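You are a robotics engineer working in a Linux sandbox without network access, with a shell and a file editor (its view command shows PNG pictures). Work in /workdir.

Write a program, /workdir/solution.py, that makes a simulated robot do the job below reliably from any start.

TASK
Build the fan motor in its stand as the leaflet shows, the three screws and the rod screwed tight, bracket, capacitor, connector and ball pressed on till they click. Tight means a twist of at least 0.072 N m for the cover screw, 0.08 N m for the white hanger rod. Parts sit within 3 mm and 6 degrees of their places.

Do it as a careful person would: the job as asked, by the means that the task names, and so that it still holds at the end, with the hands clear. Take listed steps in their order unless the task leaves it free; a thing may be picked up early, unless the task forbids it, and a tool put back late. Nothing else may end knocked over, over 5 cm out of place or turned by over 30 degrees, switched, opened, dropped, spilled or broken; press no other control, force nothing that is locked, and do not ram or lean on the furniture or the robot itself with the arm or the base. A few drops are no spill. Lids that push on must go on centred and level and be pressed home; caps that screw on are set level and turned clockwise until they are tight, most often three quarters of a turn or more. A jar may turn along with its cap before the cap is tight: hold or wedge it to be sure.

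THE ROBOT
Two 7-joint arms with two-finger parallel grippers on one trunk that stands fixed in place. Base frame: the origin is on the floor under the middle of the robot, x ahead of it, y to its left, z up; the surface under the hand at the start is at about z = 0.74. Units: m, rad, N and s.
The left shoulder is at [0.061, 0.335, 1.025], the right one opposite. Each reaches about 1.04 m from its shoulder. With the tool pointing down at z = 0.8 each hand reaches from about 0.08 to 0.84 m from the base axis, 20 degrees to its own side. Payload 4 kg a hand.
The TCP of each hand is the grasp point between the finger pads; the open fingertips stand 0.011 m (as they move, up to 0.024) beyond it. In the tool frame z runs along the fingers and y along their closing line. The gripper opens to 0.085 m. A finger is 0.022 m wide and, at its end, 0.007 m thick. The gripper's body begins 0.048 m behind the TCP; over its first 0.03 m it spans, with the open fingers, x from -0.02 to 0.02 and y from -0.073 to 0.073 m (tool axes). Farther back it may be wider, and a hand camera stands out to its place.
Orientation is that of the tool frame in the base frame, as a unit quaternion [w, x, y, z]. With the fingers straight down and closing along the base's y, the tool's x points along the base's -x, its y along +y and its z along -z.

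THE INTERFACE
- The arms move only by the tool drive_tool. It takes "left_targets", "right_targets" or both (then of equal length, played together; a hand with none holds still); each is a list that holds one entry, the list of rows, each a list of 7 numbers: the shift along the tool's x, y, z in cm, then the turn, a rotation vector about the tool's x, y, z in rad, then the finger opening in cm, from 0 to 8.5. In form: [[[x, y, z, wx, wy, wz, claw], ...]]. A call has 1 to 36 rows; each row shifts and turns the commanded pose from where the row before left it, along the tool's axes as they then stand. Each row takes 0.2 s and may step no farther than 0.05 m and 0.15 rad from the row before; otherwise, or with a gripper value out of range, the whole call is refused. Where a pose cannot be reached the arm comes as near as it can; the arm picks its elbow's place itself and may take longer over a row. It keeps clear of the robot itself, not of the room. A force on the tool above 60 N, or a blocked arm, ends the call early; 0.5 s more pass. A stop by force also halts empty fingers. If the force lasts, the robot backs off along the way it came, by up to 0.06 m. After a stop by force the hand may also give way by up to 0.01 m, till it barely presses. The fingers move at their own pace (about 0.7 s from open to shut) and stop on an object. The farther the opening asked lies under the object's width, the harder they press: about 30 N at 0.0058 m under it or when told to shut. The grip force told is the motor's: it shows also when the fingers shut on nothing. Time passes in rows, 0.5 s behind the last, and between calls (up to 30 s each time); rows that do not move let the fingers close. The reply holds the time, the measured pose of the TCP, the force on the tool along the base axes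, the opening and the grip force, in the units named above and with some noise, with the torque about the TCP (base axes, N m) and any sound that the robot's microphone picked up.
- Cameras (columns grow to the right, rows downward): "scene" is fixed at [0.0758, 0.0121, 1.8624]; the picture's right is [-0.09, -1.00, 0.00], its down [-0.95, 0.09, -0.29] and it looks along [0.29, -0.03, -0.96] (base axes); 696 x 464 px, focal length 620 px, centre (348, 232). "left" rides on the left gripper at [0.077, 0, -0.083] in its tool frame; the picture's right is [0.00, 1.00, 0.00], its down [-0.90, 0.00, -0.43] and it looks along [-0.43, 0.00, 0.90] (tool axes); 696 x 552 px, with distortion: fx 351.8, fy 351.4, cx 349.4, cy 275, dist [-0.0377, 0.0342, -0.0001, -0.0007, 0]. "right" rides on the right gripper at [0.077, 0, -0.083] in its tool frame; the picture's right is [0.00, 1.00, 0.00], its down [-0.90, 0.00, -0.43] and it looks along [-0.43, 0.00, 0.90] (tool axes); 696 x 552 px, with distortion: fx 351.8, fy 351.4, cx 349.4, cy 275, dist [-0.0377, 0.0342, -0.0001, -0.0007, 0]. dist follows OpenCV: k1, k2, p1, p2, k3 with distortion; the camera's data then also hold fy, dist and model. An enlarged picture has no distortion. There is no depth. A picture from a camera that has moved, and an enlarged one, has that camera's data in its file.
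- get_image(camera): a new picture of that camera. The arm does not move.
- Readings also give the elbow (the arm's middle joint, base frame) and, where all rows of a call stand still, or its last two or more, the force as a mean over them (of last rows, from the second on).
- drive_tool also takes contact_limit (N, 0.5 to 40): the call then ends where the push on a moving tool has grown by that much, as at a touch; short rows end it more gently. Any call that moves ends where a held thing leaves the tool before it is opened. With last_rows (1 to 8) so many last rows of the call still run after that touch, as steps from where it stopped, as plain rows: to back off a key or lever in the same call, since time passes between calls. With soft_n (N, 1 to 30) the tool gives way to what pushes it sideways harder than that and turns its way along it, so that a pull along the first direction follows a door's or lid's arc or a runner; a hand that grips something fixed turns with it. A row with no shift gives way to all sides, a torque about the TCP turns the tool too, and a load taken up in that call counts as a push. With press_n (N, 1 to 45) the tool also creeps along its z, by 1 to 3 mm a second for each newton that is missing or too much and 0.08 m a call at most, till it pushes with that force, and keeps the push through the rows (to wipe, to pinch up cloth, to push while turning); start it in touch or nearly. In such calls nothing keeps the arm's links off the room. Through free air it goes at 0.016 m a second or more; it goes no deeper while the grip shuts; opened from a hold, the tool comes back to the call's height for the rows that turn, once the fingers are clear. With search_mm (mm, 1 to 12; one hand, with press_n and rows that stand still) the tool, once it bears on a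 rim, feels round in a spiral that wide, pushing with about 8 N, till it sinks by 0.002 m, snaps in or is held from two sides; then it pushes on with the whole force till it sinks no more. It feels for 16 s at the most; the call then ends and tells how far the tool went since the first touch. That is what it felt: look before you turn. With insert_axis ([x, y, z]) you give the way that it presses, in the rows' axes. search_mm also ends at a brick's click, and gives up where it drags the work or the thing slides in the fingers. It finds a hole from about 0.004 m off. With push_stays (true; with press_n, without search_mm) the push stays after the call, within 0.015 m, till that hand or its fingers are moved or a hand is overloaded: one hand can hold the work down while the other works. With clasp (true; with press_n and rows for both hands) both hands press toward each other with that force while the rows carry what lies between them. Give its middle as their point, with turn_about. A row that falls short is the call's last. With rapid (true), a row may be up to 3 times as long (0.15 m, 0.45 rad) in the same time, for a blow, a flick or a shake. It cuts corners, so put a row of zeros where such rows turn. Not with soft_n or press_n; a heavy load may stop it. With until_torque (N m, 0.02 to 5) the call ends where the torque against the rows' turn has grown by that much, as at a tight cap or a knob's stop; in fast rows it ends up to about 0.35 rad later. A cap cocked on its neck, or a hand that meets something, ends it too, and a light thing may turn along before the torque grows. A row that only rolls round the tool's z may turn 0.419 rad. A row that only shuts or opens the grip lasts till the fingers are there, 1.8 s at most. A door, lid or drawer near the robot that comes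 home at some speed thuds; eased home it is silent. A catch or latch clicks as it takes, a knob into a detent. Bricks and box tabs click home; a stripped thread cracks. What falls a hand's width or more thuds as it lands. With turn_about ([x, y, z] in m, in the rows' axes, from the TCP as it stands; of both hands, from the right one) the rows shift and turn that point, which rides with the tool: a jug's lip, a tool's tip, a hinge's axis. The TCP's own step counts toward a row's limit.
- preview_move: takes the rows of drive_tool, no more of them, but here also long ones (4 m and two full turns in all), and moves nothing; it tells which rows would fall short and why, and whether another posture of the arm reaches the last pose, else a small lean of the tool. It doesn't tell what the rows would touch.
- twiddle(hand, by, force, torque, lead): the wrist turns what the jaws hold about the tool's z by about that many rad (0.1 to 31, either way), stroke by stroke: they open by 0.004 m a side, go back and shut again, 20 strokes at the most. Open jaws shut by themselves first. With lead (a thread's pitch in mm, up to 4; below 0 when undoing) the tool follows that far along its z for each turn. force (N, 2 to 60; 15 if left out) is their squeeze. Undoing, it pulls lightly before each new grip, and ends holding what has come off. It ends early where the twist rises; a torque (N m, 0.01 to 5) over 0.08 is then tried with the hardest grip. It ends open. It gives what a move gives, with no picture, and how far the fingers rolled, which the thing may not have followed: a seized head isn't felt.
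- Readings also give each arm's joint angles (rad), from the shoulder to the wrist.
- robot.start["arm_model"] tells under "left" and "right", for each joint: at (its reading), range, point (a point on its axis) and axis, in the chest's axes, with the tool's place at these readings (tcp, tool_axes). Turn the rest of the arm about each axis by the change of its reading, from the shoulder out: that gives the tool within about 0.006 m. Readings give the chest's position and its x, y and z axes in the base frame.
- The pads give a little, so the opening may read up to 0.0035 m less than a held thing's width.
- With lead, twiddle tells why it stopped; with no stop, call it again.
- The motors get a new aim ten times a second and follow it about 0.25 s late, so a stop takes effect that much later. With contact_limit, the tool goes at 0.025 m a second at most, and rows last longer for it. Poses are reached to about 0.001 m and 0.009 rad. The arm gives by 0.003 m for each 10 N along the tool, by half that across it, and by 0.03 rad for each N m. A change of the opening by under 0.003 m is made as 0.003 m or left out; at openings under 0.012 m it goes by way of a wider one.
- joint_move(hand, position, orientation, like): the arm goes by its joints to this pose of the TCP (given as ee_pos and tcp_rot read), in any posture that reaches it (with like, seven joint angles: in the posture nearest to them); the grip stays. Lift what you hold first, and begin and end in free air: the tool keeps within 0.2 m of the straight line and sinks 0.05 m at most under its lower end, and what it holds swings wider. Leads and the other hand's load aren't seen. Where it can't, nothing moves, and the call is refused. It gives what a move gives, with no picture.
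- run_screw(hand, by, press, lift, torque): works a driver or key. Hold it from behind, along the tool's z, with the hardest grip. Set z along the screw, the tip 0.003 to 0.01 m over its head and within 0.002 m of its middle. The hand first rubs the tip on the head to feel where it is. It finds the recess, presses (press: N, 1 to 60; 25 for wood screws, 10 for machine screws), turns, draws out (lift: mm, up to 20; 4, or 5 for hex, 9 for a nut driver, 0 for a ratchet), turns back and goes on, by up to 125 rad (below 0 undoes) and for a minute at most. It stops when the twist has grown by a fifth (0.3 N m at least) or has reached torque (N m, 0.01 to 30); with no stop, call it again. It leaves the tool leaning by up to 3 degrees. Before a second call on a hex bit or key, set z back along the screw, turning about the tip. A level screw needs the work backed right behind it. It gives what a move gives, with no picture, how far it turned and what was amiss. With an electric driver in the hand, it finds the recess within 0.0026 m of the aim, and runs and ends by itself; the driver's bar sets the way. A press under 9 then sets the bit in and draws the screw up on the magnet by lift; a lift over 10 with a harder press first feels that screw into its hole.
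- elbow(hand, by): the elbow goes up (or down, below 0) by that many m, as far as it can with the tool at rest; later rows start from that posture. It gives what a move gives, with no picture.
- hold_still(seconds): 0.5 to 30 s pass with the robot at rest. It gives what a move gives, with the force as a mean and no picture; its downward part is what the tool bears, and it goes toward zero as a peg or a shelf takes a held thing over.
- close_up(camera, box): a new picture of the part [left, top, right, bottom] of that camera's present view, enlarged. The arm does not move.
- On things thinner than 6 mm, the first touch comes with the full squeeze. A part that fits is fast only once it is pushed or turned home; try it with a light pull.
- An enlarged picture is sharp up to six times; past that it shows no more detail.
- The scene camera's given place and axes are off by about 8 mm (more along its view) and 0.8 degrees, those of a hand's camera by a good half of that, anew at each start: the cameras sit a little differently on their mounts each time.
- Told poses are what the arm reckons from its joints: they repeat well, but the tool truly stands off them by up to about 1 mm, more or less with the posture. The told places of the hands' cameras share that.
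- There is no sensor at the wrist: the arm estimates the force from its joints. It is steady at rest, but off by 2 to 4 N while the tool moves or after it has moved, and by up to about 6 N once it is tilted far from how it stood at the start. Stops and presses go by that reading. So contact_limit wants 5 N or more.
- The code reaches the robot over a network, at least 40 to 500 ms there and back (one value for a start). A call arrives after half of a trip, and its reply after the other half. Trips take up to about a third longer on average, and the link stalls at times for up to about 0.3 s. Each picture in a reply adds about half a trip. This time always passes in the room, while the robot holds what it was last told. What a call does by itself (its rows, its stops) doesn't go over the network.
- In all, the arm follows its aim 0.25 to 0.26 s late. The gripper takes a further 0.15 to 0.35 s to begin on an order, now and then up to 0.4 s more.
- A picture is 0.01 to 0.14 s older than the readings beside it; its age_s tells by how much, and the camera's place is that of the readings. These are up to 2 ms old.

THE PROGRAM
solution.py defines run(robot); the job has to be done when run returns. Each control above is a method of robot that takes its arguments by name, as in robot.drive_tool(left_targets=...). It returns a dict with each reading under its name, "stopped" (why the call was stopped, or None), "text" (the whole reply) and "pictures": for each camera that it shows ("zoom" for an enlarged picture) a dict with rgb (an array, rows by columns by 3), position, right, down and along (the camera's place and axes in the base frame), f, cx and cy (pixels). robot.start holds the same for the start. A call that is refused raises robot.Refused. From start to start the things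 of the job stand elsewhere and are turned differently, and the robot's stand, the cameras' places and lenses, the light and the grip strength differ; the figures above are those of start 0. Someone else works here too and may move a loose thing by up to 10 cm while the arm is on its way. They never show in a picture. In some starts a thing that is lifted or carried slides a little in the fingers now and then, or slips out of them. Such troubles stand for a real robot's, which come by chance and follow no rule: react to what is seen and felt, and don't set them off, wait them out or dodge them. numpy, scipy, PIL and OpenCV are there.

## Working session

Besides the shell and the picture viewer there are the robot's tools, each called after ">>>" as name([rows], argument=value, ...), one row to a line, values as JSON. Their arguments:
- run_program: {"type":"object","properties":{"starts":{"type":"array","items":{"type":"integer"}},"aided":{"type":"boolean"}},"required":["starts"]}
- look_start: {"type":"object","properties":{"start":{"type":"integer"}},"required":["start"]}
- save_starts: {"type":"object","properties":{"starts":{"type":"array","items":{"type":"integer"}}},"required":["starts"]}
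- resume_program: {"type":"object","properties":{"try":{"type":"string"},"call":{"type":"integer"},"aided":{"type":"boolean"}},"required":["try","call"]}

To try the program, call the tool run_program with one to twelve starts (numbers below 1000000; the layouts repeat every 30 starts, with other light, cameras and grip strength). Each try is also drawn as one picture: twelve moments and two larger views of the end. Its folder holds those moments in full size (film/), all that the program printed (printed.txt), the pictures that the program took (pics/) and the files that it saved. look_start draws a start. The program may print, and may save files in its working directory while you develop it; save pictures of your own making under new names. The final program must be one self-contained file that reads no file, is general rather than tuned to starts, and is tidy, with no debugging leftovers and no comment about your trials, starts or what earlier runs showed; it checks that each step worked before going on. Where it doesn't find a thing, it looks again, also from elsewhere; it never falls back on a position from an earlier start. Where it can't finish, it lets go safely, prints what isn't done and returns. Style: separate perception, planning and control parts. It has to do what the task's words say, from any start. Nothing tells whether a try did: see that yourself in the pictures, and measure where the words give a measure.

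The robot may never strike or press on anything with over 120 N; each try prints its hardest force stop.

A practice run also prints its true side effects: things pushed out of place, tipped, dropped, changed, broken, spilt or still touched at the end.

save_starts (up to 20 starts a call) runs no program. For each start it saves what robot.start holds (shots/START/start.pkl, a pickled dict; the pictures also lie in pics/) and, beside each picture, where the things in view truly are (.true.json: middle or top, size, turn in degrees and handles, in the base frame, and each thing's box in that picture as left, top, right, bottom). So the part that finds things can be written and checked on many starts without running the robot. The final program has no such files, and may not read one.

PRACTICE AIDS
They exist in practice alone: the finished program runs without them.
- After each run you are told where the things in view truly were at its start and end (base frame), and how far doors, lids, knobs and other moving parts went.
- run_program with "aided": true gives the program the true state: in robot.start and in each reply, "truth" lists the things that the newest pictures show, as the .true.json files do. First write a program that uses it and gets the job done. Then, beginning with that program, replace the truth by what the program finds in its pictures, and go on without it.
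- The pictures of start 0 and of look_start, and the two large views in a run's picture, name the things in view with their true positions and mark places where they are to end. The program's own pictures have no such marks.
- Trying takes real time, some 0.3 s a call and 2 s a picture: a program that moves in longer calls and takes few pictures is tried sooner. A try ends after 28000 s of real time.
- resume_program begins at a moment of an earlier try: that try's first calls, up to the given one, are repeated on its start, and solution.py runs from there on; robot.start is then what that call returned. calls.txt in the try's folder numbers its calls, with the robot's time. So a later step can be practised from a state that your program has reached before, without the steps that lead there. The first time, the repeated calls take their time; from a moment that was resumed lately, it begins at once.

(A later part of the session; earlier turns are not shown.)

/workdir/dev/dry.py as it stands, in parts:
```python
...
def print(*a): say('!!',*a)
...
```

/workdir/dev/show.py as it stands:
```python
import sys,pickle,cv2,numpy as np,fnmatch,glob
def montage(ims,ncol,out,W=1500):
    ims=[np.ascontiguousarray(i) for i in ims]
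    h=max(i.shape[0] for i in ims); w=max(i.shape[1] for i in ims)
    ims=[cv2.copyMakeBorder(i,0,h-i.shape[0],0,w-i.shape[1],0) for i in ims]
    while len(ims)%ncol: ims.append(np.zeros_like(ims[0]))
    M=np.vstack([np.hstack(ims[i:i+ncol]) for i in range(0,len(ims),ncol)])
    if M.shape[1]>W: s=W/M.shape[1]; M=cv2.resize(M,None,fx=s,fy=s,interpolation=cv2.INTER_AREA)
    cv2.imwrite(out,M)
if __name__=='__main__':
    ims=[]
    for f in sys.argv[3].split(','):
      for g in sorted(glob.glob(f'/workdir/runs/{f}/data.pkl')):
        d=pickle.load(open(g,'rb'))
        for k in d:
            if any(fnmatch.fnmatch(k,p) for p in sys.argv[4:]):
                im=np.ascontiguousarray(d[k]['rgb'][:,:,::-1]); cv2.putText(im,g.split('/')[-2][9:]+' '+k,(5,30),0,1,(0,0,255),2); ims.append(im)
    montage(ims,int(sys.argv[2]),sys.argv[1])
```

>>> run_program(starts=[120,123,125,129,131,132,133,135,136,138,140,143])

```text
start 120: the program ran to its end; ended at 2001 s after 882 calls; force stops 0; side effects: none; picture: runs/039_start120/film.png
truly, at the start (base frame, m): ball bearing middle [0.338, 0.163, 0.753], turned -90.0 degrees; rotor ring middle [0.403, 0.383, 0.755], turned -90.0 degrees; wound stator middle [0.634, 0.405, 0.792], turned 64.0 degrees; brass spacer middle [0.338, 0.298, 0.753], turned -90.0 degrees; ball bearing middle [0.338, 0.233, 0.753], turned -90.0 degrees; upper motor cover middle [0.517, 0.218, 0.766], turned -90.0 degrees; black collar middle [0.339, -0.338, 0.757], turned 119.0 degrees; white bell cover middle [0.563, -0.178, 0.783], turned -90.0 degrees; cover screw middle [0.401, -0.124, 0.752], turned 44.0 degrees; cover screw middle [0.338, -0.183, 0.758], turned -90.0 degrees; cover screw middle [0.324,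 -0.245, 0.752], turned 39.0 degrees; clip bracket middle [0.463, -0.168, 0.755], turned -90.0 degrees; black box capacitor middle [0.463, -0.248, 0.761], turned -90.0 degrees; blue connector middle [0.514, -0.264, 0.757], turned -25.0 degrees; white hanger rod middle [0.578, -0.283, 0.807], turned -90.0 degrees; black hanger ball middle [0.596, -0.419, 0.759], turned -119.0 degrees
truly, at the end (base frame, m): ball bearing middle [0.468, 0.007, 0.763], turned -7.0 degrees; rotor ring middle [0.468, 0.006, 0.781], turned -30.0 degrees; wound stator middle [0.469, 0.006, 0.812], turned 105.0 degrees; brass spacer middle [0.469, 0.006, 0.798], turned -29.0 degrees; ball bearing middle [0.469, 0.007, 0.808], turned -29.0 degrees; upper motor cover middle [0.478, 0.007, 0.799], turned -90.0 degrees; white bell cover middle [0.468, 0.007, 0.859], turned -150.0 degrees; cover screw middle [0.429, 0.074, 0.786], turned 82.0 degrees; cover screw middle [0.546, 0.007, 0.786], turned -18.0 degrees; clip bracket middle [0.469, 0.006, 0.839], turned -90.0 degrees; black box capacitor middle [0.468, 0.032, 0.848], turned 90.0 degrees; blue connector middle [0.469, -0.02, 0.844], turned 90.0 degrees; white hanger rod middle [0.469, 0.007, 0.905], turned -150.0 degrees; black hanger ball middle [0.469, 0.007, 0.958], turned -159.0 degrees; yellow screwdriver middle [0.396, -0.252, 0.768], turned 90.0 degrees; motor parts board middle [0.463, 0.298, 0.75], turned -90.0 degrees

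start 123: the program ran to its end; ended at 1985 s after 944 calls; force stops 0; side effects: none; picture: runs/039_start123/film.png
truly, at the start (base frame, m): ball bearing middle [0.438, 0.163, 0.753], turned -90.0 degrees; rotor ring middle [0.503, 0.383, 0.755], turned -90.0 degrees; wound stator middle [0.732, 0.406, 0.792], turned -111.0 degrees; brass spacer middle [0.413, 0.401, 0.753], turned 99.0 degrees; ball bearing middle [0.438, 0.233, 0.753], turned -90.0 degrees; upper motor cover middle [0.617, 0.218, 0.766], turned -90.0 degrees; black collar middle [0.438, -0.283, 0.757], turned -90.0 degrees; white bell cover middle [0.663, -0.178, 0.783], turned -90.0 degrees; cover screw middle [0.438, -0.148, 0.758], turned -90.0 degrees; cover screw middle [0.455, -0.382, 0.752], turned -157.0 degrees; cover screw middle [0.438, -0.218, 0.758], turned -90.0 degrees; clip bracket middle [0.557, -0.184, 0.755], turned 94.0 degrees; black box capacitor middle [0.49, -0.12, 0.756], turned 88.0 degrees; blue connector middle [0.55, -0.367, 0.757], turned 93.0 degrees; white hanger rod middle [0.678, -0.283, 0.807], turned -90.0 degrees; black hanger ball middle [0.578, -0.315, 0.759], turned -176.0 degrees
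truly, at the end (base frame, m): ball bearing middle [0.568, 0.007, 0.763], turned -7.0 degrees; rotor ring middle [0.568, 0.007, 0.781], turned -30.0 degrees; wound stator middle [0.568, 0.007, 0.812], turned -50.0 degrees; brass spacer middle [0.569, 0.007, 0.798], turned 140.0 degrees; ball bearing middle [0.568, 0.007, 0.808], turned 85.0 degrees; upper motor cover middle [0.577, 0.006, 0.799], turned -90.0 degrees; white bell cover middle [0.568, 0.007, 0.859], turned -170.0 degrees; cover screw middle [0.646, 0.007, 0.786], turned -20.0 degrees; cover screw middle [0.529, 0.074, 0.786], turned -40.0 degrees; clip bracket middle [0.568, 0.007, 0.839], turned -90.0 degrees; black box capacitor middle [0.568, 0.033, 0.848], turned -90.0 degrees; white hanger rod middle [0.568, 0.007, 0.905], turned -150.0 degrees; black hanger ball middle [0.568, 0.007, 0.958], turned 124.0 degrees; yellow screwdriver middle [0.496, -0.252, 0.768], turned 90.0 degrees; hanger parts board middle [0.563, -0.283, 0.752], turned -90.0 degrees; motor parts board middle [0.563, 0.298, 0.75], turned -90.0 degrees
upper bearing: the left hand was stopped: stopped in row 7 (left hand): the held thing left the tool; the commanded pose is now the measured one

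start 125: the program ran to its end; ended at 2600 s after 1299 calls; force stops 0; side effects: none; picture: runs/039_start125/film.png
truly, at the start (base frame, m): ball bearing middle [0.388, 0.213, 0.753], turned -90.0 degrees; rotor ring middle [0.453, 0.433, 0.755], turned -90.0 degrees; wound stator middle [0.739, 0.397, 0.792], turned -175.0 degrees; brass spacer middle [0.388, 0.348, 0.753], turned -90.0 degrees; ball bearing middle [0.388, 0.283, 0.753], turned -90.0 degrees; upper motor cover middle [0.567, 0.268, 0.766], turned -90.0 degrees; black collar middle [0.375, -0.32, 0.757], turned 172.0 degrees; white bell cover middle [0.613, -0.128, 0.783], turned -90.0 degrees; cover screw middle [0.388, -0.098, 0.758], turned -90.0 degrees; cover screw middle [0.388, -0.133, 0.758], turned -90.0 degrees; cover screw middle [0.409, -0.268, 0.752], turned -52.0 degrees; clip bracket middle [0.513, -0.118, 0.755], turned -90.0 degrees; black box capacitor middle [0.513, -0.198, 0.761], turned -90.0 degrees; blue connector middle [0.528, -0.304, 0.757], turned 157.0 degrees; white hanger rod middle [0.628, -0.233, 0.807], turned -90.0 degrees; black hanger ball middle [0.473, -0.366, 0.759], turned 26.0 degrees
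truly, at the end (base frame, m): ball bearing middle [0.518, 0.057, 0.808], turned -23.0 degrees; rotor ring middle [0.518, 0.057, 0.781], turned -70.0 degrees; wound stator middle [0.518, 0.057, 0.812], turned 164.0 degrees; brass spacer middle [0.518, 0.057, 0.798], turned -29.0 degrees; ball bearing middle [0.518, 0.057, 0.763], turned -32.0 degrees; upper motor cover middle [0.527, 0.057, 0.799], turned -90.0 degrees; white bell cover middle [0.518, 0.057, 0.859], turned -150.0 degrees; cover screw middle [0.479, 0.124, 0.786], turned -58.0 degrees; cover screw middle [0.596, 0.057, 0.786], turned -43.0 degrees; clip bracket middle [0.518, 0.057, 0.839], turned -90.0 degrees; black box capacitor middle [0.518, 0.083, 0.848], turned 90.0 degrees; white hanger rod middle [0.518, 0.057, 0.905], turned -105.0 degrees; black hanger ball middle [0.518, 0.057, 0.958], turned -34.0 degrees; yellow screwdriver middle [0.445, -0.202, 0.768], turned 90.0 degrees; motor parts board middle [0.513, 0.348, 0.75], turned -90.0 degrees; hanger parts board middle [0.513, -0.233, 0.752], turned -90.0 degrees
connector: the right hand was stopped: stopped in row 10 (right hand): the held thing left the tool; the commanded pose is now the measured one
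connector: the connector does not go in
connector: the right hand was stopped: stopped in row 11 (right hand): the held thing left the tool; the commanded pose is now the measured one
rod: the rod has slipped from the fingers

start 129: the program ran to its end; ended at 2098 s after 1006 calls; force stops 0; side effects: none; picture: runs/039_start129/film.png
truly, at the start (base frame, m): ball bearing middle [0.288, 0.263, 0.753], turned -90.0 degrees; rotor ring middle [0.353, 0.483, 0.755], turned -90.0 degrees; wound stator middle [0.503, 0.483, 0.802], turned -90.0 degrees; brass spacer middle [0.288, 0.398, 0.753], turned -90.0 degrees; ball bearing middle [0.288, 0.333, 0.753], turned -90.0 degrees; upper motor cover middle [0.467, 0.318, 0.766], turned -90.0 degrees; black collar middle [0.273, -0.158, 0.757], turned -35.0 degrees; white bell cover middle [0.513, -0.078, 0.783], turned -90.0 degrees; cover screw middle [0.305, -0.251, 0.752], turned -106.0 degrees; cover screw middle [0.284, -0.275, 0.752], turned -167.0 degrees; clip bracket middle [0.413, -0.068, 0.755], turned -90.0 degrees; black box capacitor middle [0.396, -0.141, 0.756], turned 61.0 degrees; blue connector middle [0.355, -0.299, 0.757], turned 75.0 degrees; white hanger rod middle [0.528, -0.183, 0.807], turned -90.0 degrees; black hanger ball middle [0.537, -0.246, 0.759], turned 52.0 degrees; hanger parts board middle [0.413, -0.183, 0.752], turned -90.0 degrees
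truly, at the end (base frame, m): rotor ring middle [0.418, 0.108, 0.781], turned -89.0 degrees; wound stator middle [0.418, 0.109, 0.812], turned -48.0 degrees; upper motor cover middle [0.427, 0.108, 0.799], turned -90.0 degrees; white bell cover middle [0.417, 0.109, 0.859], turned -170.0 degrees; white hanger rod middle [0.418, 0.109, 0.905], turned -149.0 degrees; black hanger ball middle [0.418, 0.109, 0.958], turned -7.0 degrees; yellow screwdriver middle [0.346, -0.152, 0.768], turned 90.0 degrees; motor parts board middle [0.413, 0.398, 0.75], turned -90.0 degrees; hanger parts board middle [0.413, -0.183, 0.752], turned -90.0 degrees
lower bearing: the left hand was stopped: stopped in row 5 (left hand): the held thing left the tool; the commanded pose is now the measured one

start 131: the program ran to its end; ended at 2081 s after 929 calls; force stops 0; side effects: none; picture: runs/039_start131/film.png
truly, at the start (base frame, m): ball bearing middle [0.438, 0.163, 0.753], turned -90.0 degrees; rotor ring middle [0.503, 0.383, 0.755], turned -90.0 degrees; wound stator middle [0.653, 0.383, 0.802], turned -90.0 degrees; brass spacer middle [0.438, 0.298, 0.753], turned -90.0 degrees; ball bearing middle [0.396, 0.391, 0.751], turned -81.0 degrees; upper motor cover middle [0.617, 0.218, 0.766], turned -90.0 degrees; black collar middle [0.439, -0.256, 0.757], turned 0.0 degrees; white bell cover middle [0.663, -0.178, 0.783], turned -90.0 degrees; cover screw middle [0.438, -0.148, 0.758], turned -90.0 degrees; cover screw middle [0.481, -0.129, 0.751], turned 65.0 degrees; cover screw middle [0.549, -0.231, 0.751], turned 55.0 degrees; clip bracket middle [0.563, -0.168, 0.755], turned -90.0 degrees; black box capacitor middle [0.43, -0.103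, 0.753], turned 90.0 degrees; blue connector middle [0.622, -0.269, 0.757], turned 112.0 degrees; white hanger rod middle [0.678, -0.283, 0.807], turned -90.0 degrees; black hanger ball middle [0.7, -0.383, 0.759], turned -150.0 degrees
truly, at the end (base frame, m): ball bearing middle [0.569, 0.007, 0.763], turned -7.0 degrees; rotor ring middle [0.569, 0.007, 0.781], turned -30.0 degrees; wound stator middle [0.57, 0.007, 0.812], turned -30.0 degrees; brass spacer middle [0.57, 0.007, 0.798], turned -30.0 degrees; ball bearing middle [0.569, 0.007, 0.808], turned -22.0 degrees; upper motor cover middle [0.578, 0.007, 0.799], turned -90.0 degrees; black collar middle [0.569, 0.007, 0.823], turned -122.0 degrees; white bell cover middle [0.57, 0.007, 0.859], turned -150.0 degrees; cover screw middle [0.647, 0.007, 0.786], turned -17.0 degrees; cover screw middle [0.53, -0.061, 0.786], turned 55.0 degrees; cover screw middle [0.53, 0.075, 0.786], turned 57.0 degrees; clip bracket middle [0.57, 0.007, 0.839], turned -90.0 degrees; black box capacitor middle [0.57, 0.033, 0.848], turned -90.0 degrees; blue connector middle [0.57, -0.019, 0.844], turned 90.0 degrees; white hanger rod middle [0.57, 0.007, 0.905], turned -149.0 degrees; black hanger ball middle [0.57, 0.007, 0.958], turned 150.0 degrees

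start 132: the program ran to its end; ended at 1892 s after 919 calls; force stops 0; side effects: none; picture: runs/039_start132/film.png
truly, at the start (base frame, m): ball bearing middle [0.388, 0.163, 0.753], turned -90.0 degrees; rotor ring middle [0.453, 0.383, 0.755], turned -90.0 degrees; wound stator middle [0.672, 0.41, 0.8], turned -156.0 degrees; brass spacer middle [0.428, 0.482, 0.745], turned 2.0 degrees; ball bearing middle [0.388, 0.233, 0.753], turned -90.0 degrees; upper motor cover middle [0.567, 0.218, 0.766], turned -90.0 degrees; black collar middle [0.388, -0.309, 0.757], turned -22.0 degrees; white bell cover middle [0.613, -0.178, 0.783], turned -90.0 degrees; cover screw middle [0.388, -0.148, 0.758], turned -90.0 degrees; cover screw middle [0.363, -0.363, 0.752], turned -138.0 degrees; cover screw middle [0.405, -0.254, 0.752], turned -57.0 degrees; clip bracket middle [0.513, -0.168, 0.755], turned -90.0 degrees; black box capacitor middle [0.525, -0.244, 0.756], turned 31.0 degrees; blue connector middle [0.638, -0.372, 0.757], turned -117.0 degrees; white hanger rod middle [0.628, -0.283, 0.807], turned -90.0 degrees; black hanger ball middle [0.576, -0.399, 0.759], turned -70.0 degrees
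truly, at the end (base frame, m): ball bearing middle [0.518, 0.008, 0.763], turned -8.0 degrees; rotor ring middle [0.518, 0.008, 0.781], turned -31.0 degrees; wound stator middle [0.518, 0.008, 0.812], turned -117.0 degrees; brass spacer middle [0.518, 0.008, 0.798], turned -24.0 degrees; ball bearing middle [0.518, 0.008, 0.808], turned -29.0 degrees; upper motor cover middle [0.527, 0.008, 0.799], turned -91.0 degrees; black collar middle [0.518, 0.008, 0.823], turned -96.0 degrees; white bell cover middle [0.518, 0.008, 0.859], turned -150.0 degrees; cover screw middle [0.596, 0.007, 0.786], turned -32.0 degrees; cover screw middle [0.479, 0.075, 0.786], turned 44.0 degrees; cover screw middle [0.479, -0.06, 0.786], turned 76.0 degrees; clip bracket middle [0.518, 0.008, 0.839], turned -91.0 degrees; black box capacitor middle [0.518, 0.034, 0.848], turned -91.0 degrees; blue connector middle [0.518, -0.018, 0.844], turned 89.0 degrees; white hanger rod middle [0.518, 0.008, 0.905], turned -151.0 degrees; black hanger ball middle [0.518, 0.008, 0.958], turned -110.0 degrees

start 133: the program ran to its end; ended at 2097 s after 1018 calls; force stops 0; side effects: none; picture: runs/039_start133/film.png
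truly, at the start (base frame, m): ball bearing middle [0.438, 0.213, 0.753], turned -90.0 degrees; rotor ring middle [0.503, 0.433, 0.755], turned -90.0 degrees; wound stator middle [0.653, 0.433, 0.802], turned -90.0 degrees; brass spacer middle [0.438, 0.348, 0.753], turned -90.0 degrees; ball bearing middle [0.388, 0.436, 0.75], turned -10.0 degrees; upper motor cover middle [0.617, 0.268, 0.766], turned -90.0 degrees; black collar middle [0.442, -0.256, 0.757], turned 166.0 degrees; white bell cover middle [0.663, -0.128, 0.783], turned -90.0 degrees; cover screw middle [0.438, -0.098, 0.758], turned -90.0 degrees; cover screw middle [0.417, -0.213, 0.752], turned 0.0 degrees; cover screw middle [0.427, -0.291, 0.752], turned 153.0 degrees; clip bracket middle [0.563, -0.118, 0.755], turned -90.0 degrees; black box capacitor middle [0.563, -0.198, 0.761], turned -90.0 degrees; blue connector middle [0.595, -0.316, 0.757], turned -65.0 degrees; white hanger rod middle [0.678, -0.233, 0.807], turned -90.0 degrees; black hanger ball middle [0.672, -0.363, 0.759], turned 139.0 degrees
truly, at the end (base frame, m): ball bearing middle [0.567, 0.057, 0.763], turned -35.0 degrees; rotor ring middle [0.567, 0.057, 0.781], turned -71.0 degrees; wound stator middle [0.567, 0.057, 0.812], turned -53.0 degrees; brass spacer middle [0.567, 0.057, 0.798], turned -42.0 degrees; ball bearing middle [0.567, 0.057, 0.808], turned 35.0 degrees; upper motor cover middle [0.577, 0.057, 0.799], turned -91.0 degrees; black collar middle [0.567, 0.057, 0.823], turned 106.0 degrees; white bell cover middle [0.567, 0.057, 0.859], turned -50.0 degrees; cover screw middle [0.645, 0.057, 0.786], turned 79.0 degrees; cover screw middle [0.528, -0.011, 0.786], turned 106.0 degrees; cover screw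 middle [0.529, 0.125, 0.786], turned 40.0 degrees; clip bracket middle [0.567, 0.057, 0.839], turned -91.0 degrees; black box capacitor middle [0.567, 0.083, 0.848], turned 89.0 degrees; blue connector middle [0.566, 0.031, 0.844], turned -91.0 degrees; white hanger rod middle [0.567, 0.057, 0.905], turned -150.0 degrees; black hanger ball middle [0.567, 0.057, 0.958], turned 136.0 degrees
spacer: the left hand was stopped: stopped in row 7 (left hand): the held thing left the tool; the commanded pose is now the measured one
screw 2: the right hand was stopped: stopped in row 4 (right hand): the held thing left the tool; the commanded pose is now the measured one
screw 2: the right hand was stopped: stopped in row 4 (right hand): the held thing left the tool; the commanded pose is now the measured one
screw 2: the right hand was stopped: stopped in row 4 (right hand): the held thing left the tool; the commanded pose is now the measured one
bell: the right hand was stopped: stopped in row 5 (right hand): the held thing left the tool; the commanded pose is now the measured one
ball: the right hand was stopped: stopped in row 8 (right hand): the held thing left the tool; the commanded pose is now the measured one

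start 135: the program ran to its end; ended at 2017 s after 954 calls; force stops 0; side effects: none; picture: runs/039_start135/film.png
truly, at the start (base frame, m): ball bearing middle [0.438, 0.313, 0.753], turned -90.0 degrees; rotor ring middle [0.503, 0.533, 0.755], turned -90.0 degrees; wound stator middle [0.721, 0.552, 0.8], turned 150.0 degrees; brass spacer middle [0.406, 0.531, 0.753], turned -153.0 degrees; ball bearing middle [0.438, 0.383, 0.753], turned -90.0 degrees; upper motor cover middle [0.617, 0.368, 0.766], turned -90.0 degrees; black collar middle [0.438, -0.133, 0.757], turned -90.0 degrees; white bell cover middle [0.663, -0.028, 0.783], turned -90.0 degrees; cover screw middle [0.438, 0.002, 0.758], turned -90.0 degrees; cover screw middle [0.448, -0.104, 0.752], turned -106.0 degrees; cover screw middle [0.561, 0.027, 0.752], turned 61.0 degrees; clip bracket middle [0.423, -0.198, 0.755], turned -137.0 degrees; black box capacitor middle [0.569, -0.053, 0.756], turned -132.0 degrees; blue connector middle [0.604, -0.137, 0.757], turned -122.0 degrees; white hanger rod middle [0.678, -0.133, 0.807], turned -90.0 degrees; black hanger ball middle [0.543, -0.257, 0.759], turned -44.0 degrees
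truly, at the end (base frame, m): ball bearing middle [0.569, 0.158, 0.763], turned -29.0 degrees; rotor ring middle [0.569, 0.158, 0.781], turned -51.0 degrees; wound stator middle [0.569, 0.158, 0.812], turned -169.0 degrees; brass spacer middle [0.57, 0.158, 0.798], turned -130.0 degrees; ball bearing middle [0.569, 0.158, 0.808], turned -45.0 degrees; upper motor cover middle [0.578, 0.158, 0.799], turned -90.0 degrees; white bell cover middle [0.57, 0.158, 0.859], turned -91.0 degrees; cover screw middle [0.647, 0.158, 0.786], turned 77.0 degrees; cover screw middle [0.53, 0.09, 0.786], turned 62.0 degrees; cover screw middle [0.53, 0.225, 0.786], turned 65.0 degrees; black box capacitor middle [0.569, 0.184, 0.848], turned 91.0 degrees; blue connector middle [0.57, 0.132, 0.844], turned -90.0 degrees; white hanger rod middle [0.569, 0.158, 0.905], turned -69.0 degrees; black hanger ball middle [0.569, 0.158, 0.958], turned -144.0 degrees; yellow screwdriver middle [0.495, -0.102, 0.768], turned 90.0 degrees; motor parts board middle [0.563, 0.448, 0.75], turned -90.0 degrees

start 136: the program ran to its end; ended at 1911 s after 872 calls; force stops 0; side effects: none; picture: runs/039_start136/film.png
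truly, at the start (base frame, m): ball bearing middle [0.295, 0.476, 0.751], turned -157.0 degrees; rotor ring middle [0.403, 0.483, 0.755], turned -90.0 degrees; wound stator middle [0.638, 0.517, 0.792], turned 49.0 degrees; brass spacer middle [0.338, 0.398, 0.753], turned -90.0 degrees; ball bearing middle [0.338, 0.333, 0.753], turned -90.0 degrees; upper motor cover middle [0.517, 0.318, 0.766], turned -90.0 degrees; black collar middle [0.336, -0.163, 0.757], turned -156.0 degrees; white bell cover middle [0.563, -0.078, 0.783], turned -90.0 degrees; cover screw middle [0.335, -0.261, 0.752], turned -10.0 degrees; cover screw middle [0.338, -0.083, 0.758], turned -90.0 degrees; cover screw middle [0.35, -0.019, 0.752], turned 166.0 degrees; clip bracket middle [0.463, -0.068, 0.755], turned -90.0 degrees; black box capacitor middle [0.443, -0.138, 0.756], turned -103.0 degrees; blue connector middle [0.583, -0.285, 0.757], turned 18.0 degrees; white hanger rod middle [0.578, -0.183, 0.807], turned -90.0 degrees; black hanger ball middle [0.508, -0.24, 0.759], turned -8.0 degrees
truly, at the end (base frame, m): rotor ring middle [0.468, 0.107, 0.781], turned -51.0 degrees; wound stator middle [0.469, 0.108, 0.812], turned 88.0 degrees; brass spacer middle [0.469, 0.108, 0.798], turned -51.0 degrees; ball bearing middle [0.468, 0.107, 0.763], turned -29.0 degrees; upper motor cover middle [0.478, 0.107, 0.799], turned -90.0 degrees; white bell cover middle [0.469, 0.108, 0.859], turned -170.0 degrees; cover screw middle [0.43, 0.175, 0.786], turned 74.0 degrees; cover screw middle [0.429, 0.04, 0.786], turned 58.0 degrees; clip bracket middle [0.469, 0.108, 0.839], turned -90.0 degrees; white hanger rod middle [0.469, 0.108, 0.905], turned -148.0 degrees; black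 hanger ball middle [0.469, 0.108, 0.958], turned -67.0 degrees; yellow screwdriver middle [0.395, -0.152, 0.768], turned 90.0 degrees; motor parts board middle [0.463, 0.398, 0.75], turned -90.0 degrees; hanger parts board middle [0.463, -0.183, 0.752], turned -90.0 degrees

start 138: the program ran to its end; ended at 2070 s after 991 calls; force stops 0; side effects: none; picture: runs/039_start138/film.png
truly, at the start (base frame, m): ball bearing middle [0.388, 0.313, 0.753], turned -90.0 degrees; rotor ring middle [0.453, 0.533, 0.755], turned -90.0 degrees; wound stator middle [0.681, 0.543, 0.797], turned 143.0 degrees; brass spacer middle [0.502, 0.631, 0.745], turned 75.0 degrees; ball bearing middle [0.388, 0.383, 0.753], turned -90.0 degrees; upper motor cover middle [0.567, 0.368, 0.766], turned -90.0 degrees; black collar middle [0.379, -0.21, 0.757], turned 148.0 degrees; white bell cover middle [0.613, -0.028, 0.783], turned -90.0 degrees; cover screw middle [0.395, -0.142, 0.752], turned -30.0 degrees; cover screw middle [0.377, -0.165, 0.752], turned -13.0 degrees; cover screw middle [0.419, -0.234, 0.752], turned -48.0 degrees; clip bracket middle [0.513, -0.018, 0.755], turned -90.0 degrees; black box capacitor middle [0.513, -0.098, 0.761], turned -90.0 degrees; blue connector middle [0.517, -0.232, 0.757], turned 114.0 degrees; white hanger rod middle [0.628, -0.133, 0.807], turned -90.0 degrees; black hanger ball middle [0.58, -0.264, 0.759], turned -177.0 degrees
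truly, at the end (base frame, m): ball bearing middle [0.518, 0.157, 0.808], turned -38.0 degrees; rotor ring middle [0.517, 0.157, 0.781], turned -49.0 degrees; wound stator middle [0.518, 0.157, 0.812], turned -174.0 degrees; brass spacer middle [0.518, 0.157, 0.798], turned 35.0 degrees; ball bearing middle [0.518, 0.157, 0.763], turned -89.0 degrees; upper motor cover middle [0.527, 0.157, 0.799], turned -90.0 degrees; white bell cover middle [0.518, 0.157, 0.859], turned -10.0 degrees; cover screw middle [0.479, 0.09, 0.786], turned 38.0 degrees; cover screw middle [0.479, 0.225, 0.786], turned 125.0 degrees; clip bracket middle [0.518, 0.157, 0.839], turned -90.0 degrees; black box capacitor middle [0.518, 0.183, 0.848], turned 90.0 degrees; white hanger rod middle [0.518, 0.157, 0.905], turned 171.0 degrees; black hanger ball middle [0.518, 0.157, 0.958], turned 62.0 degrees; yellow screwdriver middle [0.445, -0.102, 0.768], turned 90.0 degrees; motor parts board middle [0.513, 0.448, 0.75], turned -90.0 degrees; hanger parts board middle [0.513, -0.133, 0.752], turned -90.0 degrees
lower bearing: the bearing has moved
lower bearing: the bearing was not where it had been seen
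upper bearing: the left hand was stopped: stopped in row 5 (left hand): the held thing left the tool; the commanded pose is now the measured one

start 140: the program ran to its end; ended at 1991 s after 976 calls; force stops 0; side effects: none; picture: runs/039_start140/film.png
truly, at the start (base frame, m): ball bearing middle [0.388, 0.163, 0.753], turned -90.0 degrees; rotor ring middle [0.453, 0.383, 0.755], turned -90.0 degrees; wound stator middle [0.603, 0.383, 0.802], turned -90.0 degrees; brass spacer middle [0.388, 0.298, 0.753], turned -90.0 degrees; ball bearing middle [0.388, 0.233, 0.753], turned -90.0 degrees; upper motor cover middle [0.567, 0.218, 0.766], turned -90.0 degrees; black collar middle [0.365, -0.303, 0.757], turned -25.0 degrees; white bell cover middle [0.613, -0.178, 0.783], turned -90.0 degrees; cover screw middle [0.388, -0.148, 0.758], turned -90.0 degrees; cover screw middle [0.404, -0.344, 0.752], turned -153.0 degrees; cover screw middle [0.409, -0.302, 0.752], turned 65.0 degrees; clip bracket middle [0.513, -0.168, 0.755], turned -90.0 degrees; black box capacitor middle [0.398, -0.248, 0.756], turned 80.0 degrees; blue connector middle [0.652, -0.356, 0.757], turned -5.0 degrees; white hanger rod middle [0.628, -0.283, 0.807], turned -90.0 degrees; black hanger ball middle [0.527, -0.363, 0.759], turned 105.0 degrees
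truly, at the end (base frame, m): ball bearing middle [0.518, 0.008, 0.808], turned 61.0 degrees; rotor ring middle [0.518, 0.008, 0.781], turned -30.0 degrees; wound stator middle [0.518, 0.008, 0.812], turned -29.0 degrees; brass spacer middle [0.519, 0.008, 0.798], turned -29.0 degrees; ball bearing middle [0.518, 0.008, 0.763], turned -33.0 degrees; upper motor cover middle [0.528, 0.008, 0.799], turned -90.0 degrees; white bell cover middle [0.519, 0.008, 0.859], turned -150.0 degrees; cover screw middle [0.596, 0.008, 0.786], turned -26.0 degrees; cover screw middle [0.479, 0.076, 0.786], turned 35.0 degrees; clip bracket middle [0.518, 0.008, 0.839], turned -90.0 degrees; black box capacitor middle [0.518, 0.034, 0.848], turned -90.0 degrees; blue connector middle [0.518, -0.018, 0.844], turned -90.0 degrees; white hanger rod middle [0.518, 0.008, 0.905], turned -148.0 degrees; black hanger ball middle [0.518, 0.008, 0.958], turned 45.0 degrees; yellow screwdriver middle [0.446, -0.252, 0.768], turned 90.0 degrees; motor parts board middle [0.513, 0.298, 0.75], turned -90.0 degrees
lower bearing: the left hand was stopped: stopped in row 6 (left hand): the held thing left the tool; the commanded pose is now the measured one
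bracket: the right hand was stopped: stopped in row 4 (right hand): the held thing left the tool; the commanded pose is now the measured one

start 143: the program ran to its end; ended at 2209 s after 1089 calls; force stops 1, the hardest at 60 N; side effects: none; picture: runs/039_start143/film.png
truly, at the start (base frame, m): ball bearing middle [0.338, 0.113, 0.753], turned -90.0 degrees; rotor ring middle [0.403, 0.333, 0.755], turned -90.0 degrees; wound stator middle [0.634, 0.332, 0.792], turned -10.0 degrees; brass spacer middle [0.438, 0.424, 0.75], turned 64.0 degrees; ball bearing middle [0.338, 0.183, 0.753], turned -90.0 degrees; upper motor cover middle [0.517, 0.168, 0.766], turned -90.0 degrees; black collar middle [0.346, -0.367, 0.757], turned -30.0 degrees; white bell cover middle [0.563, -0.228, 0.783], turned -90.0 degrees; cover screw middle [0.388, -0.18, 0.751], turned 157.0 degrees; cover screw middle [0.355, -0.167, 0.751], turned 120.0 degrees; cover screw middle [0.338, -0.268, 0.758], turned -90.0 degrees; clip bracket middle [0.463, -0.218, 0.755], turned -90.0 degrees; black box capacitor middle [0.463, -0.298, 0.761], turned -90.0 degrees; blue connector middle [0.596, -0.384, 0.757], turned -21.0 degrees; white hanger rod middle [0.578, -0.333, 0.807], turned -90.0 degrees; black hanger ball middle [0.514, -0.439, 0.759], turned -17.0 degrees
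truly, at the end (base frame, m): ball bearing middle [0.468, -0.043, 0.808], turned 0.0 degrees; rotor ring middle [0.468, -0.043, 0.781], turned -30.0 degrees; wound stator middle [0.469, -0.043, 0.812], turned 50.0 degrees; brass spacer middle [0.469, -0.043, 0.798], turned 11.0 degrees; ball bearing middle [0.468, -0.043, 0.763], turned -7.0 degrees; upper motor cover middle [0.477, -0.043, 0.799], turned -90.0 degrees; white bell cover middle [0.469, -0.043, 0.859], turned -150.0 degrees; cover screw middle [0.429, 0.024, 0.786], turned 54.0 degrees; cover screw middle [0.429, -0.111, 0.786], turned 65.0 degrees; cover screw middle [0.546, -0.043, 0.786], turned -2.0 degrees; clip bracket middle [0.469, -0.043, 0.839], turned -90.0 degrees; black box capacitor middle [0.469, -0.017, 0.848], turned 90.0 degrees; blue connector middle [0.469, -0.069, 0.844], turned -90.0 degrees; white hanger rod middle [0.469, -0.043, 0.905], turned -151.0 degrees; black hanger ball middle [0.469, -0.043, 0.958], turned -63.0 degrees; yellow screwdriver middle [0.398, -0.302, 0.768], turned 90.0 degrees
upper bearing: the left hand was stopped: stopped in row 5 (left hand): the held thing left the tool; the commanded pose is now the measured one
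screw 3: the right hand was stopped: stopped in row 2 (right hand): the force on the tool passed its limit at 60 N (the readings are from after the stop); the commanded pose is now the measured one
screw 3: the right hand was stopped: stopped in row 1 (right hand): the held thing left the tool; the commanded pose is now the measured one
screw 3: the left hand was stopped: stopped in row 4 (left hand): the held thing left the tool; the commanded pose is now the measured one
bracket: the right hand was stopped: stopped in row 7 (right hand): the held thing left the tool; the commanded pose is now the measured one
bracket: the bracket is not on its seat
bracket: the left hand missed the bracket
```

```bash
cd /workdir; cp solution.py /workdir/dev/final_039.py; ls runs/039_start143 runs/039_start143/film; grep -n -i "force on the tool\|left the tool" runs/039_start143/calls.txt | cut -c1-200; head -5 runs/039_start143/calls.txt | cut -c1-300; cat runs/039_start143/printed.txt | cut -c1-200
```

```text
runs/039_start143:
calls.txt
film
film.png
pics
printed.txt
solution.py

runs/039_start143/film:
00_0s.png
01_58s.png
02_112s.png
03_215s.png
04_330s.png
05_511s.png
06_807s.png
07_998s.png
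08_1231s.png
09_1526s.png
10_1878s.png
11_2209s.png
1 8.0 s joint_move
2 15.1 s joint_move
3 16.1 s drive_tool
4 19.1 s drive_tool
5 19.1 s close_up
upper bearing: the left hand was stopped: stopped in row 5 (left hand): the held thing left the tool; the commanded pose is now the measured one
screw 3: the right hand was stopped: stopped in row 2 (right hand): the force on the tool passed its limit at 60 N (the readings are from after the stop); the commanded pose is now the measured one
screw 3: the right hand was stopped: stopped in row 1 (right hand): the held thing left the tool; the commanded pose is now the measured one
screw 3: the left hand was stopped: stopped in row 4 (left hand): the held thing left the tool; the commanded pose is now the measured one
bracket: the right hand was stopped: stopped in row 7 (right hand): the held thing left the tool; the commanded pose is now the measured one
bracket: the bracket is not on its seat
bracket: the left hand missed the bracket
```

View /workdir/runs/039_start143/film.png

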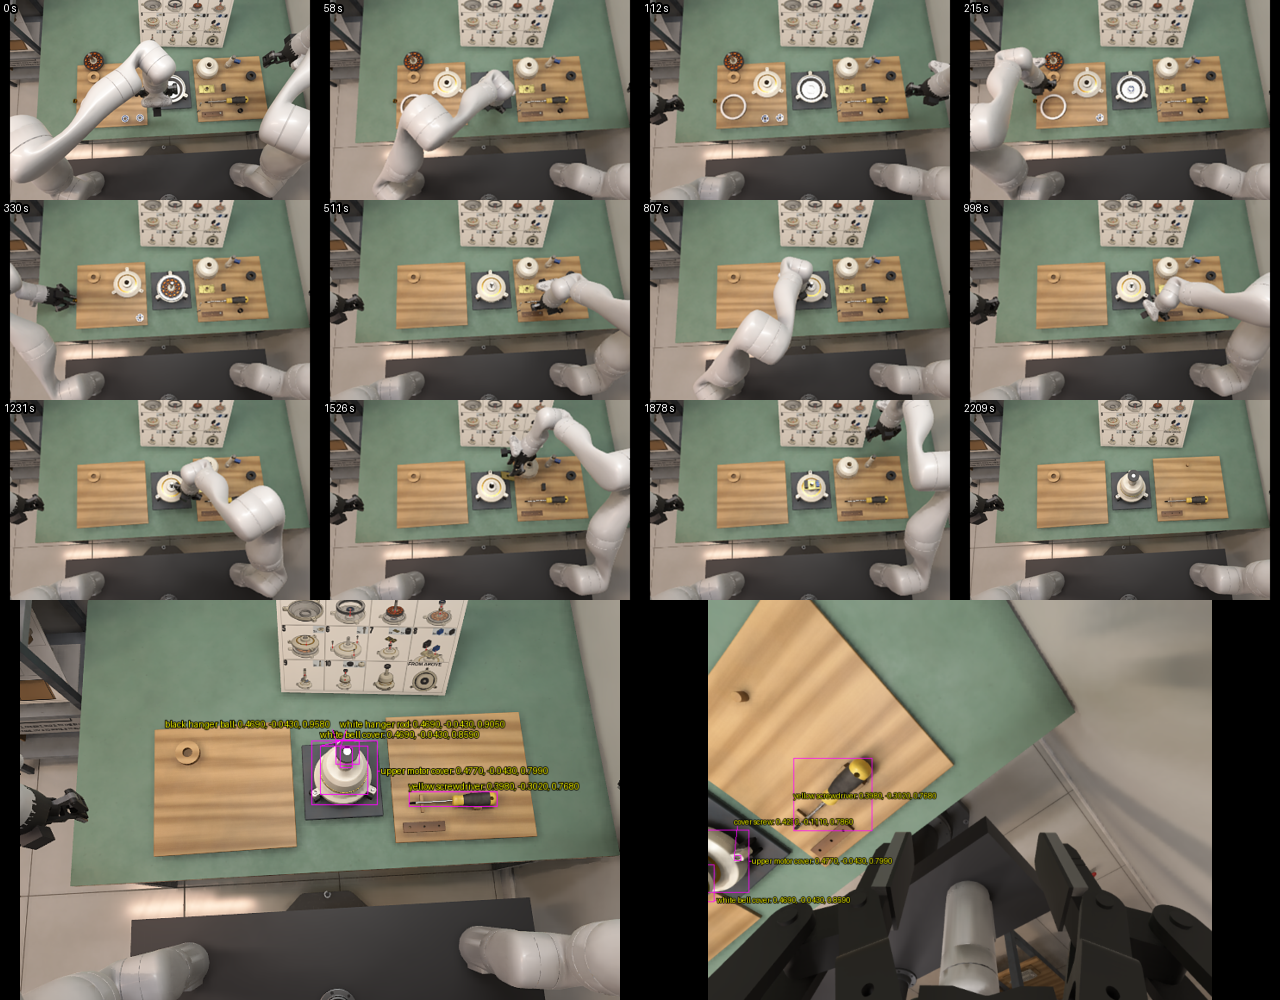

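```bash
cd /workdir; ls runs/039_start143/pics | wc -l; ls runs/039_start143/pics | sed -n '1,4p'; awk '$2>930 && $2<1130' runs/039_start143/calls.txt | awk '{printf "%s:%s:%s ", $1,$2,substr($4,1,2)}'; echo; cat dev/raw.py; cat runs/039_start143/pics/$(ls runs/039_start143/pics | grep json | sed -n 60p)
```

```text
358
000_left.json
000_left.png
000_right.json
000_right.png
458:935.6:dr 459:937.8:el 460:938.5:dr 461:939.5:dr 462:943.2:dr 463:943.3:cl 464:944.9:dr 465:945.9:dr 466:947.6:dr 467:950.7:dr 468:952.1:dr 469:952.8:dr 470:953.8:dr 471:955.8:dr 472:955.8:cl 473:957.3:dr 474:961.0:dr 475:961.8:dr 476:964.3:dr 477:965.4:dr 478:966.1:dr 479:968.3:dr 480:971.7:dr 481:975.6:jo 482:978.8:dr 483:981.3:dr 484:981.4:cl 485:982.4:dr 486:983.5:dr 487:983.6:cl 488:985.8:dr 489:988.9:dr 490:990.1:dr 491:990.1:cl 492:993.0:dr 493:994.5:dr 494:995.5:dr 495:997.5:ho 496:998.3:dr 497:1000.5:dr 498:1004.0:dr 499:1004.1:cl 500:1004.9:dr 501:1007.1:dr 502:1007.1:cl 503:1010.2:dr 504:1011.5:dr 505:1011.6:cl 506:1012.8:dr 507:1013.9:dr 508:1014.0:cl 509:1016.3:dr 510:1020.9:dr 511:1022.5:el 512:1023.6:dr 513:1023.7:cl 514:1026.5:dr 515:1028.1:dr 516:1029.7:dr 517:1032.5:dr 518:1035.4:dr 519:1036.8:dr 520:1038.0:dr 521:1039.5:dr 522:1041.9:dr 523:1046.6:dr 524:1049.4:jo 525:1053.4:dr 526:1055.9:dr 527:1056.0:cl 528:1057.0:dr 529:1058.1:dr 530:1058.2:cl 531:1060.4:dr 532:1064.8:dr 533:1066.0:dr 534:1066.0:cl 535:1069.1:dr 536:1069.8:dr 537:1071.8:dr 538:1072.9:dr 539:1075.0:ho 540:1075.8:dr 541:1077.7:dr 542:1081.1:dr 543:1081.1:cl 544:1082.0:dr 545:1084.1:dr 546:1084.2:cl 547:1085.4:dr 548:1086.8:dr 549:1086.8:cl 550:1088.0:dr 551:1089.1:dr 552:1089.2:cl 553:1091.1:dr 554:1094.7:dr 555:1096.3:el 556:1097.5:dr 557:1097.5:cl 558:1100.5:dr 559:1101.2:dr 560:1102.6:dr 561:1104.2:dr 562:1105.9:dr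 563:1108.8:dr 564:1113.4:dr 565:1115.7:dr 566:1115.8:cl 567:1117.2:dr 568:1117.2:cl 569:1119.1:dr 570:1120.0:dr 571:1121.8:dr 572:1123.3:dr 573:1124.5:dr 574:1125.4:dr 575:1127.4:dr 
# raw.py RUN from to ncol scale : montage of the raw enlarged pictures between two calls
exec(open('/workdir/dev/lib.py').read())
run,a,b,n,s=sys.argv[1],int(sys.argv[2]),int(sys.argv[3]),int(sys.argv[4]),float(sys.argv[5])
ims=[]
for c,f in sorted(picfiles(run).items()):
    if a<=c<=b:
        im=cv2.resize(cv2.imread(f+'.png'),None,fx=s,fy=s,interpolation=cv2.INTER_AREA); cv2.putText(im,str(c),(4,20),0,0.7,(0,255,255),2); ims.append(im)
while len(ims)%n: ims.append(ims[0]*0)
cv2.imwrite('/tmp/m.png',np.vstack([np.hstack(ims[i:i+n]) for i in range(0,len(ims),n)])); print(len(ims))
{"position": [0.7112, 0.331, 0.9617], "right": [0.0036, -1.0, -0.0032], "down": [-0.9024, -0.0046, 0.431], "along": [-0.431, 0.0014, -0.9024], "f": 638.1, "cx": 339.8, "cy": 270.9, "age_s": 0.036}
```

```bash
cd /workdir; python3 dev/raw.py 039_start143 463 557 5 0.42
```

```text
20
```

View /tmp/m.png

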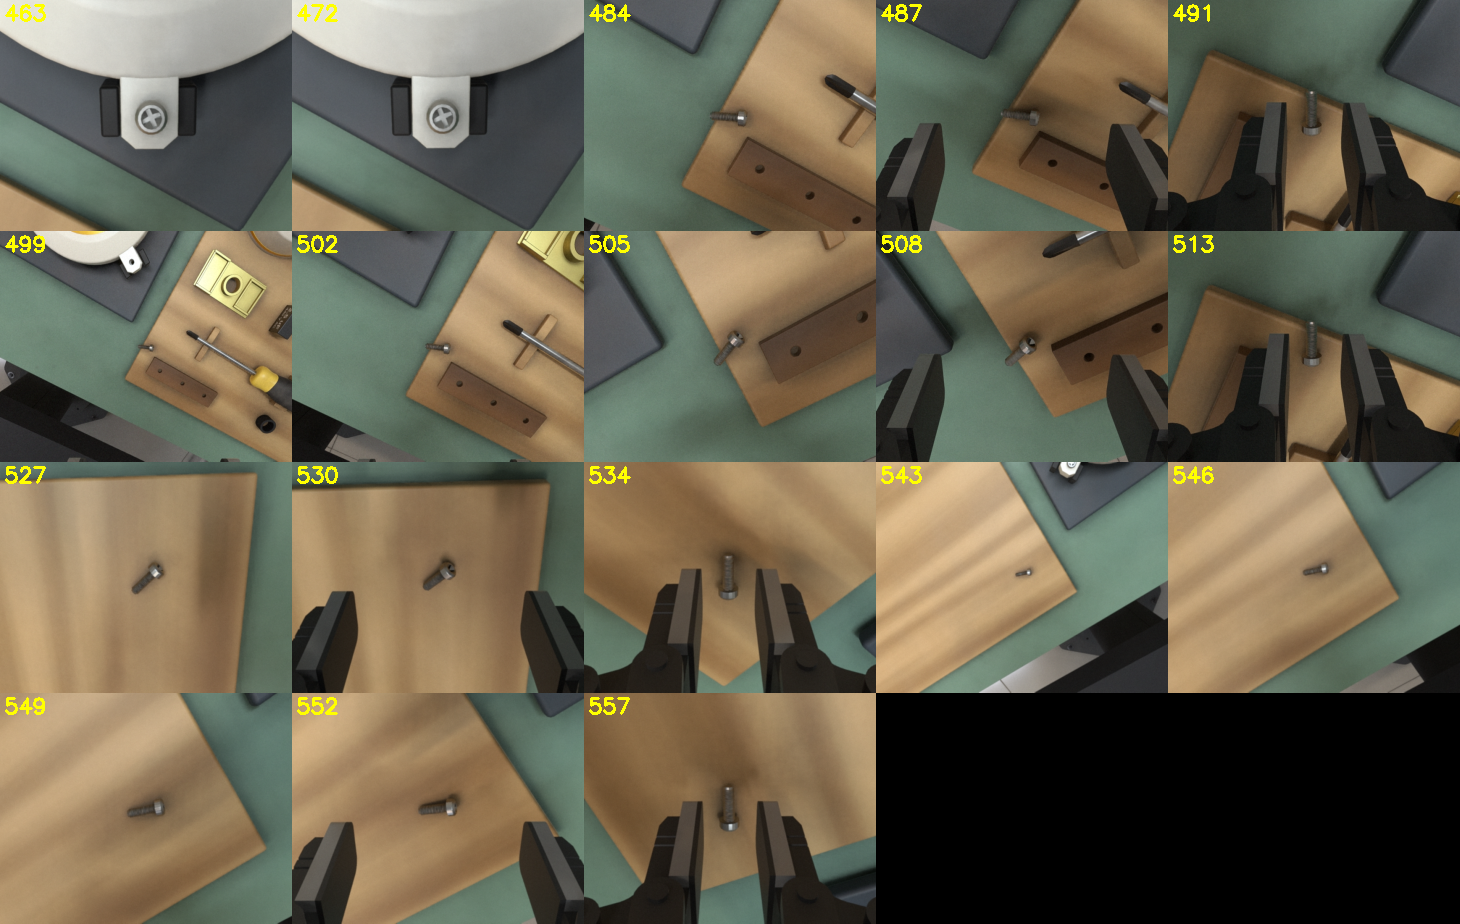

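```bash
cd /workdir; grep -n hold_still runs/039_start125/calls.txt; python3 - <<'P'
import os,re
print([int(f[:f.index('_')]) for f in sorted(os.listdir('/workdir/runs/039_start125/pics'),key=lambda f:int(f[:f.index('_')])) if f.endswith('png')][-130:])
P
```

```text
765:765 1552.7 s hold_still
936:936 1863.4 s hold_still
1017:1017 2016.2 s hold_still
1150:1150 2251.4 s hold_still
[552, 556, 569, 572, 576, 586, 588, 602, 605, 613, 616, 623, 626, 675, 686, 700, 703, 707, 716, 719, 728, 731, 735, 738, 742, 751, 754, 768, 771, 774, 777, 781, 791, 794, 805, 808, 811, 814, 819, 829, 831, 834, 837, 840, 843, 847, 861, 863, 879, 882, 889, 892, 899, 902, 909, 913, 920, 923, 930, 933, 940, 943, 950, 953, 960, 964, 971, 974, 981, 984, 991, 994, 1010, 1013, 1018, 1029, 1032, 1037, 1050, 1053, 1058, 1067, 1069, 1088, 1091, 1096, 1098, 1100, 1102, 1107, 1109, 1111, 1113, 1116, 1120, 1134, 1137, 1142, 1154, 1156, 1171, 1174, 1200, 1203, 1206, 1209, 1213, 1222, 1225, 1228, 1231, 1235, 1244, 1247, 1292, 1295, 1298, 1301, 1305, 1314, 1317, 1326, 1329, 1333, 1336, 1340, 1349, 1352, 1364, 1367]
```

```bash
cd /workdir; grep -n "def picfiles" -A12 dev/lib.py; python3 dev/raw.py 039_start125 735 905 6 0.36
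```

```text
39:def picfiles(run):
40-    calls=[int(l.split()[0]) for l in open(f'/workdir/runs/{run}/calls.txt') if 'close_up' in l]
41-    fs=sorted(glob.glob(f'/workdir/runs/{run}/pics/*_zoom.json'),key=lambda f:int(f.split('/')[-1].split('_')[0]))
42-    return dict(zip(calls[::-1],[f[:-5] for f in fs[::-1]]))
43-def picfile(run,call): return picfiles(run)[call]
44-def view_of(r,off=None):
45-    base=picfile(r['run'],r['call'])
46-    p=json.load(open(base+'.json')); p['rgb']=np.array(Image.open(base+'.png').convert('RGB'))
47-    bl=[Thing(gripper_shape(o) if n=='gripper' else SHAPES[n],Pose(q,R)) for n,q,R,o in r['blinds']]
48-    v=View(p,Pose(),r['white'],[b for b in bl if b.shape.name=='gripper']); v.camera=Pose(*r['camera']); v.explain([b for b in bl if b.shape.name!='gripper'])
49-    return v,[Thing(SHAPES[n],Pose(q,R)) for n,q,R in r['things']]
36
```

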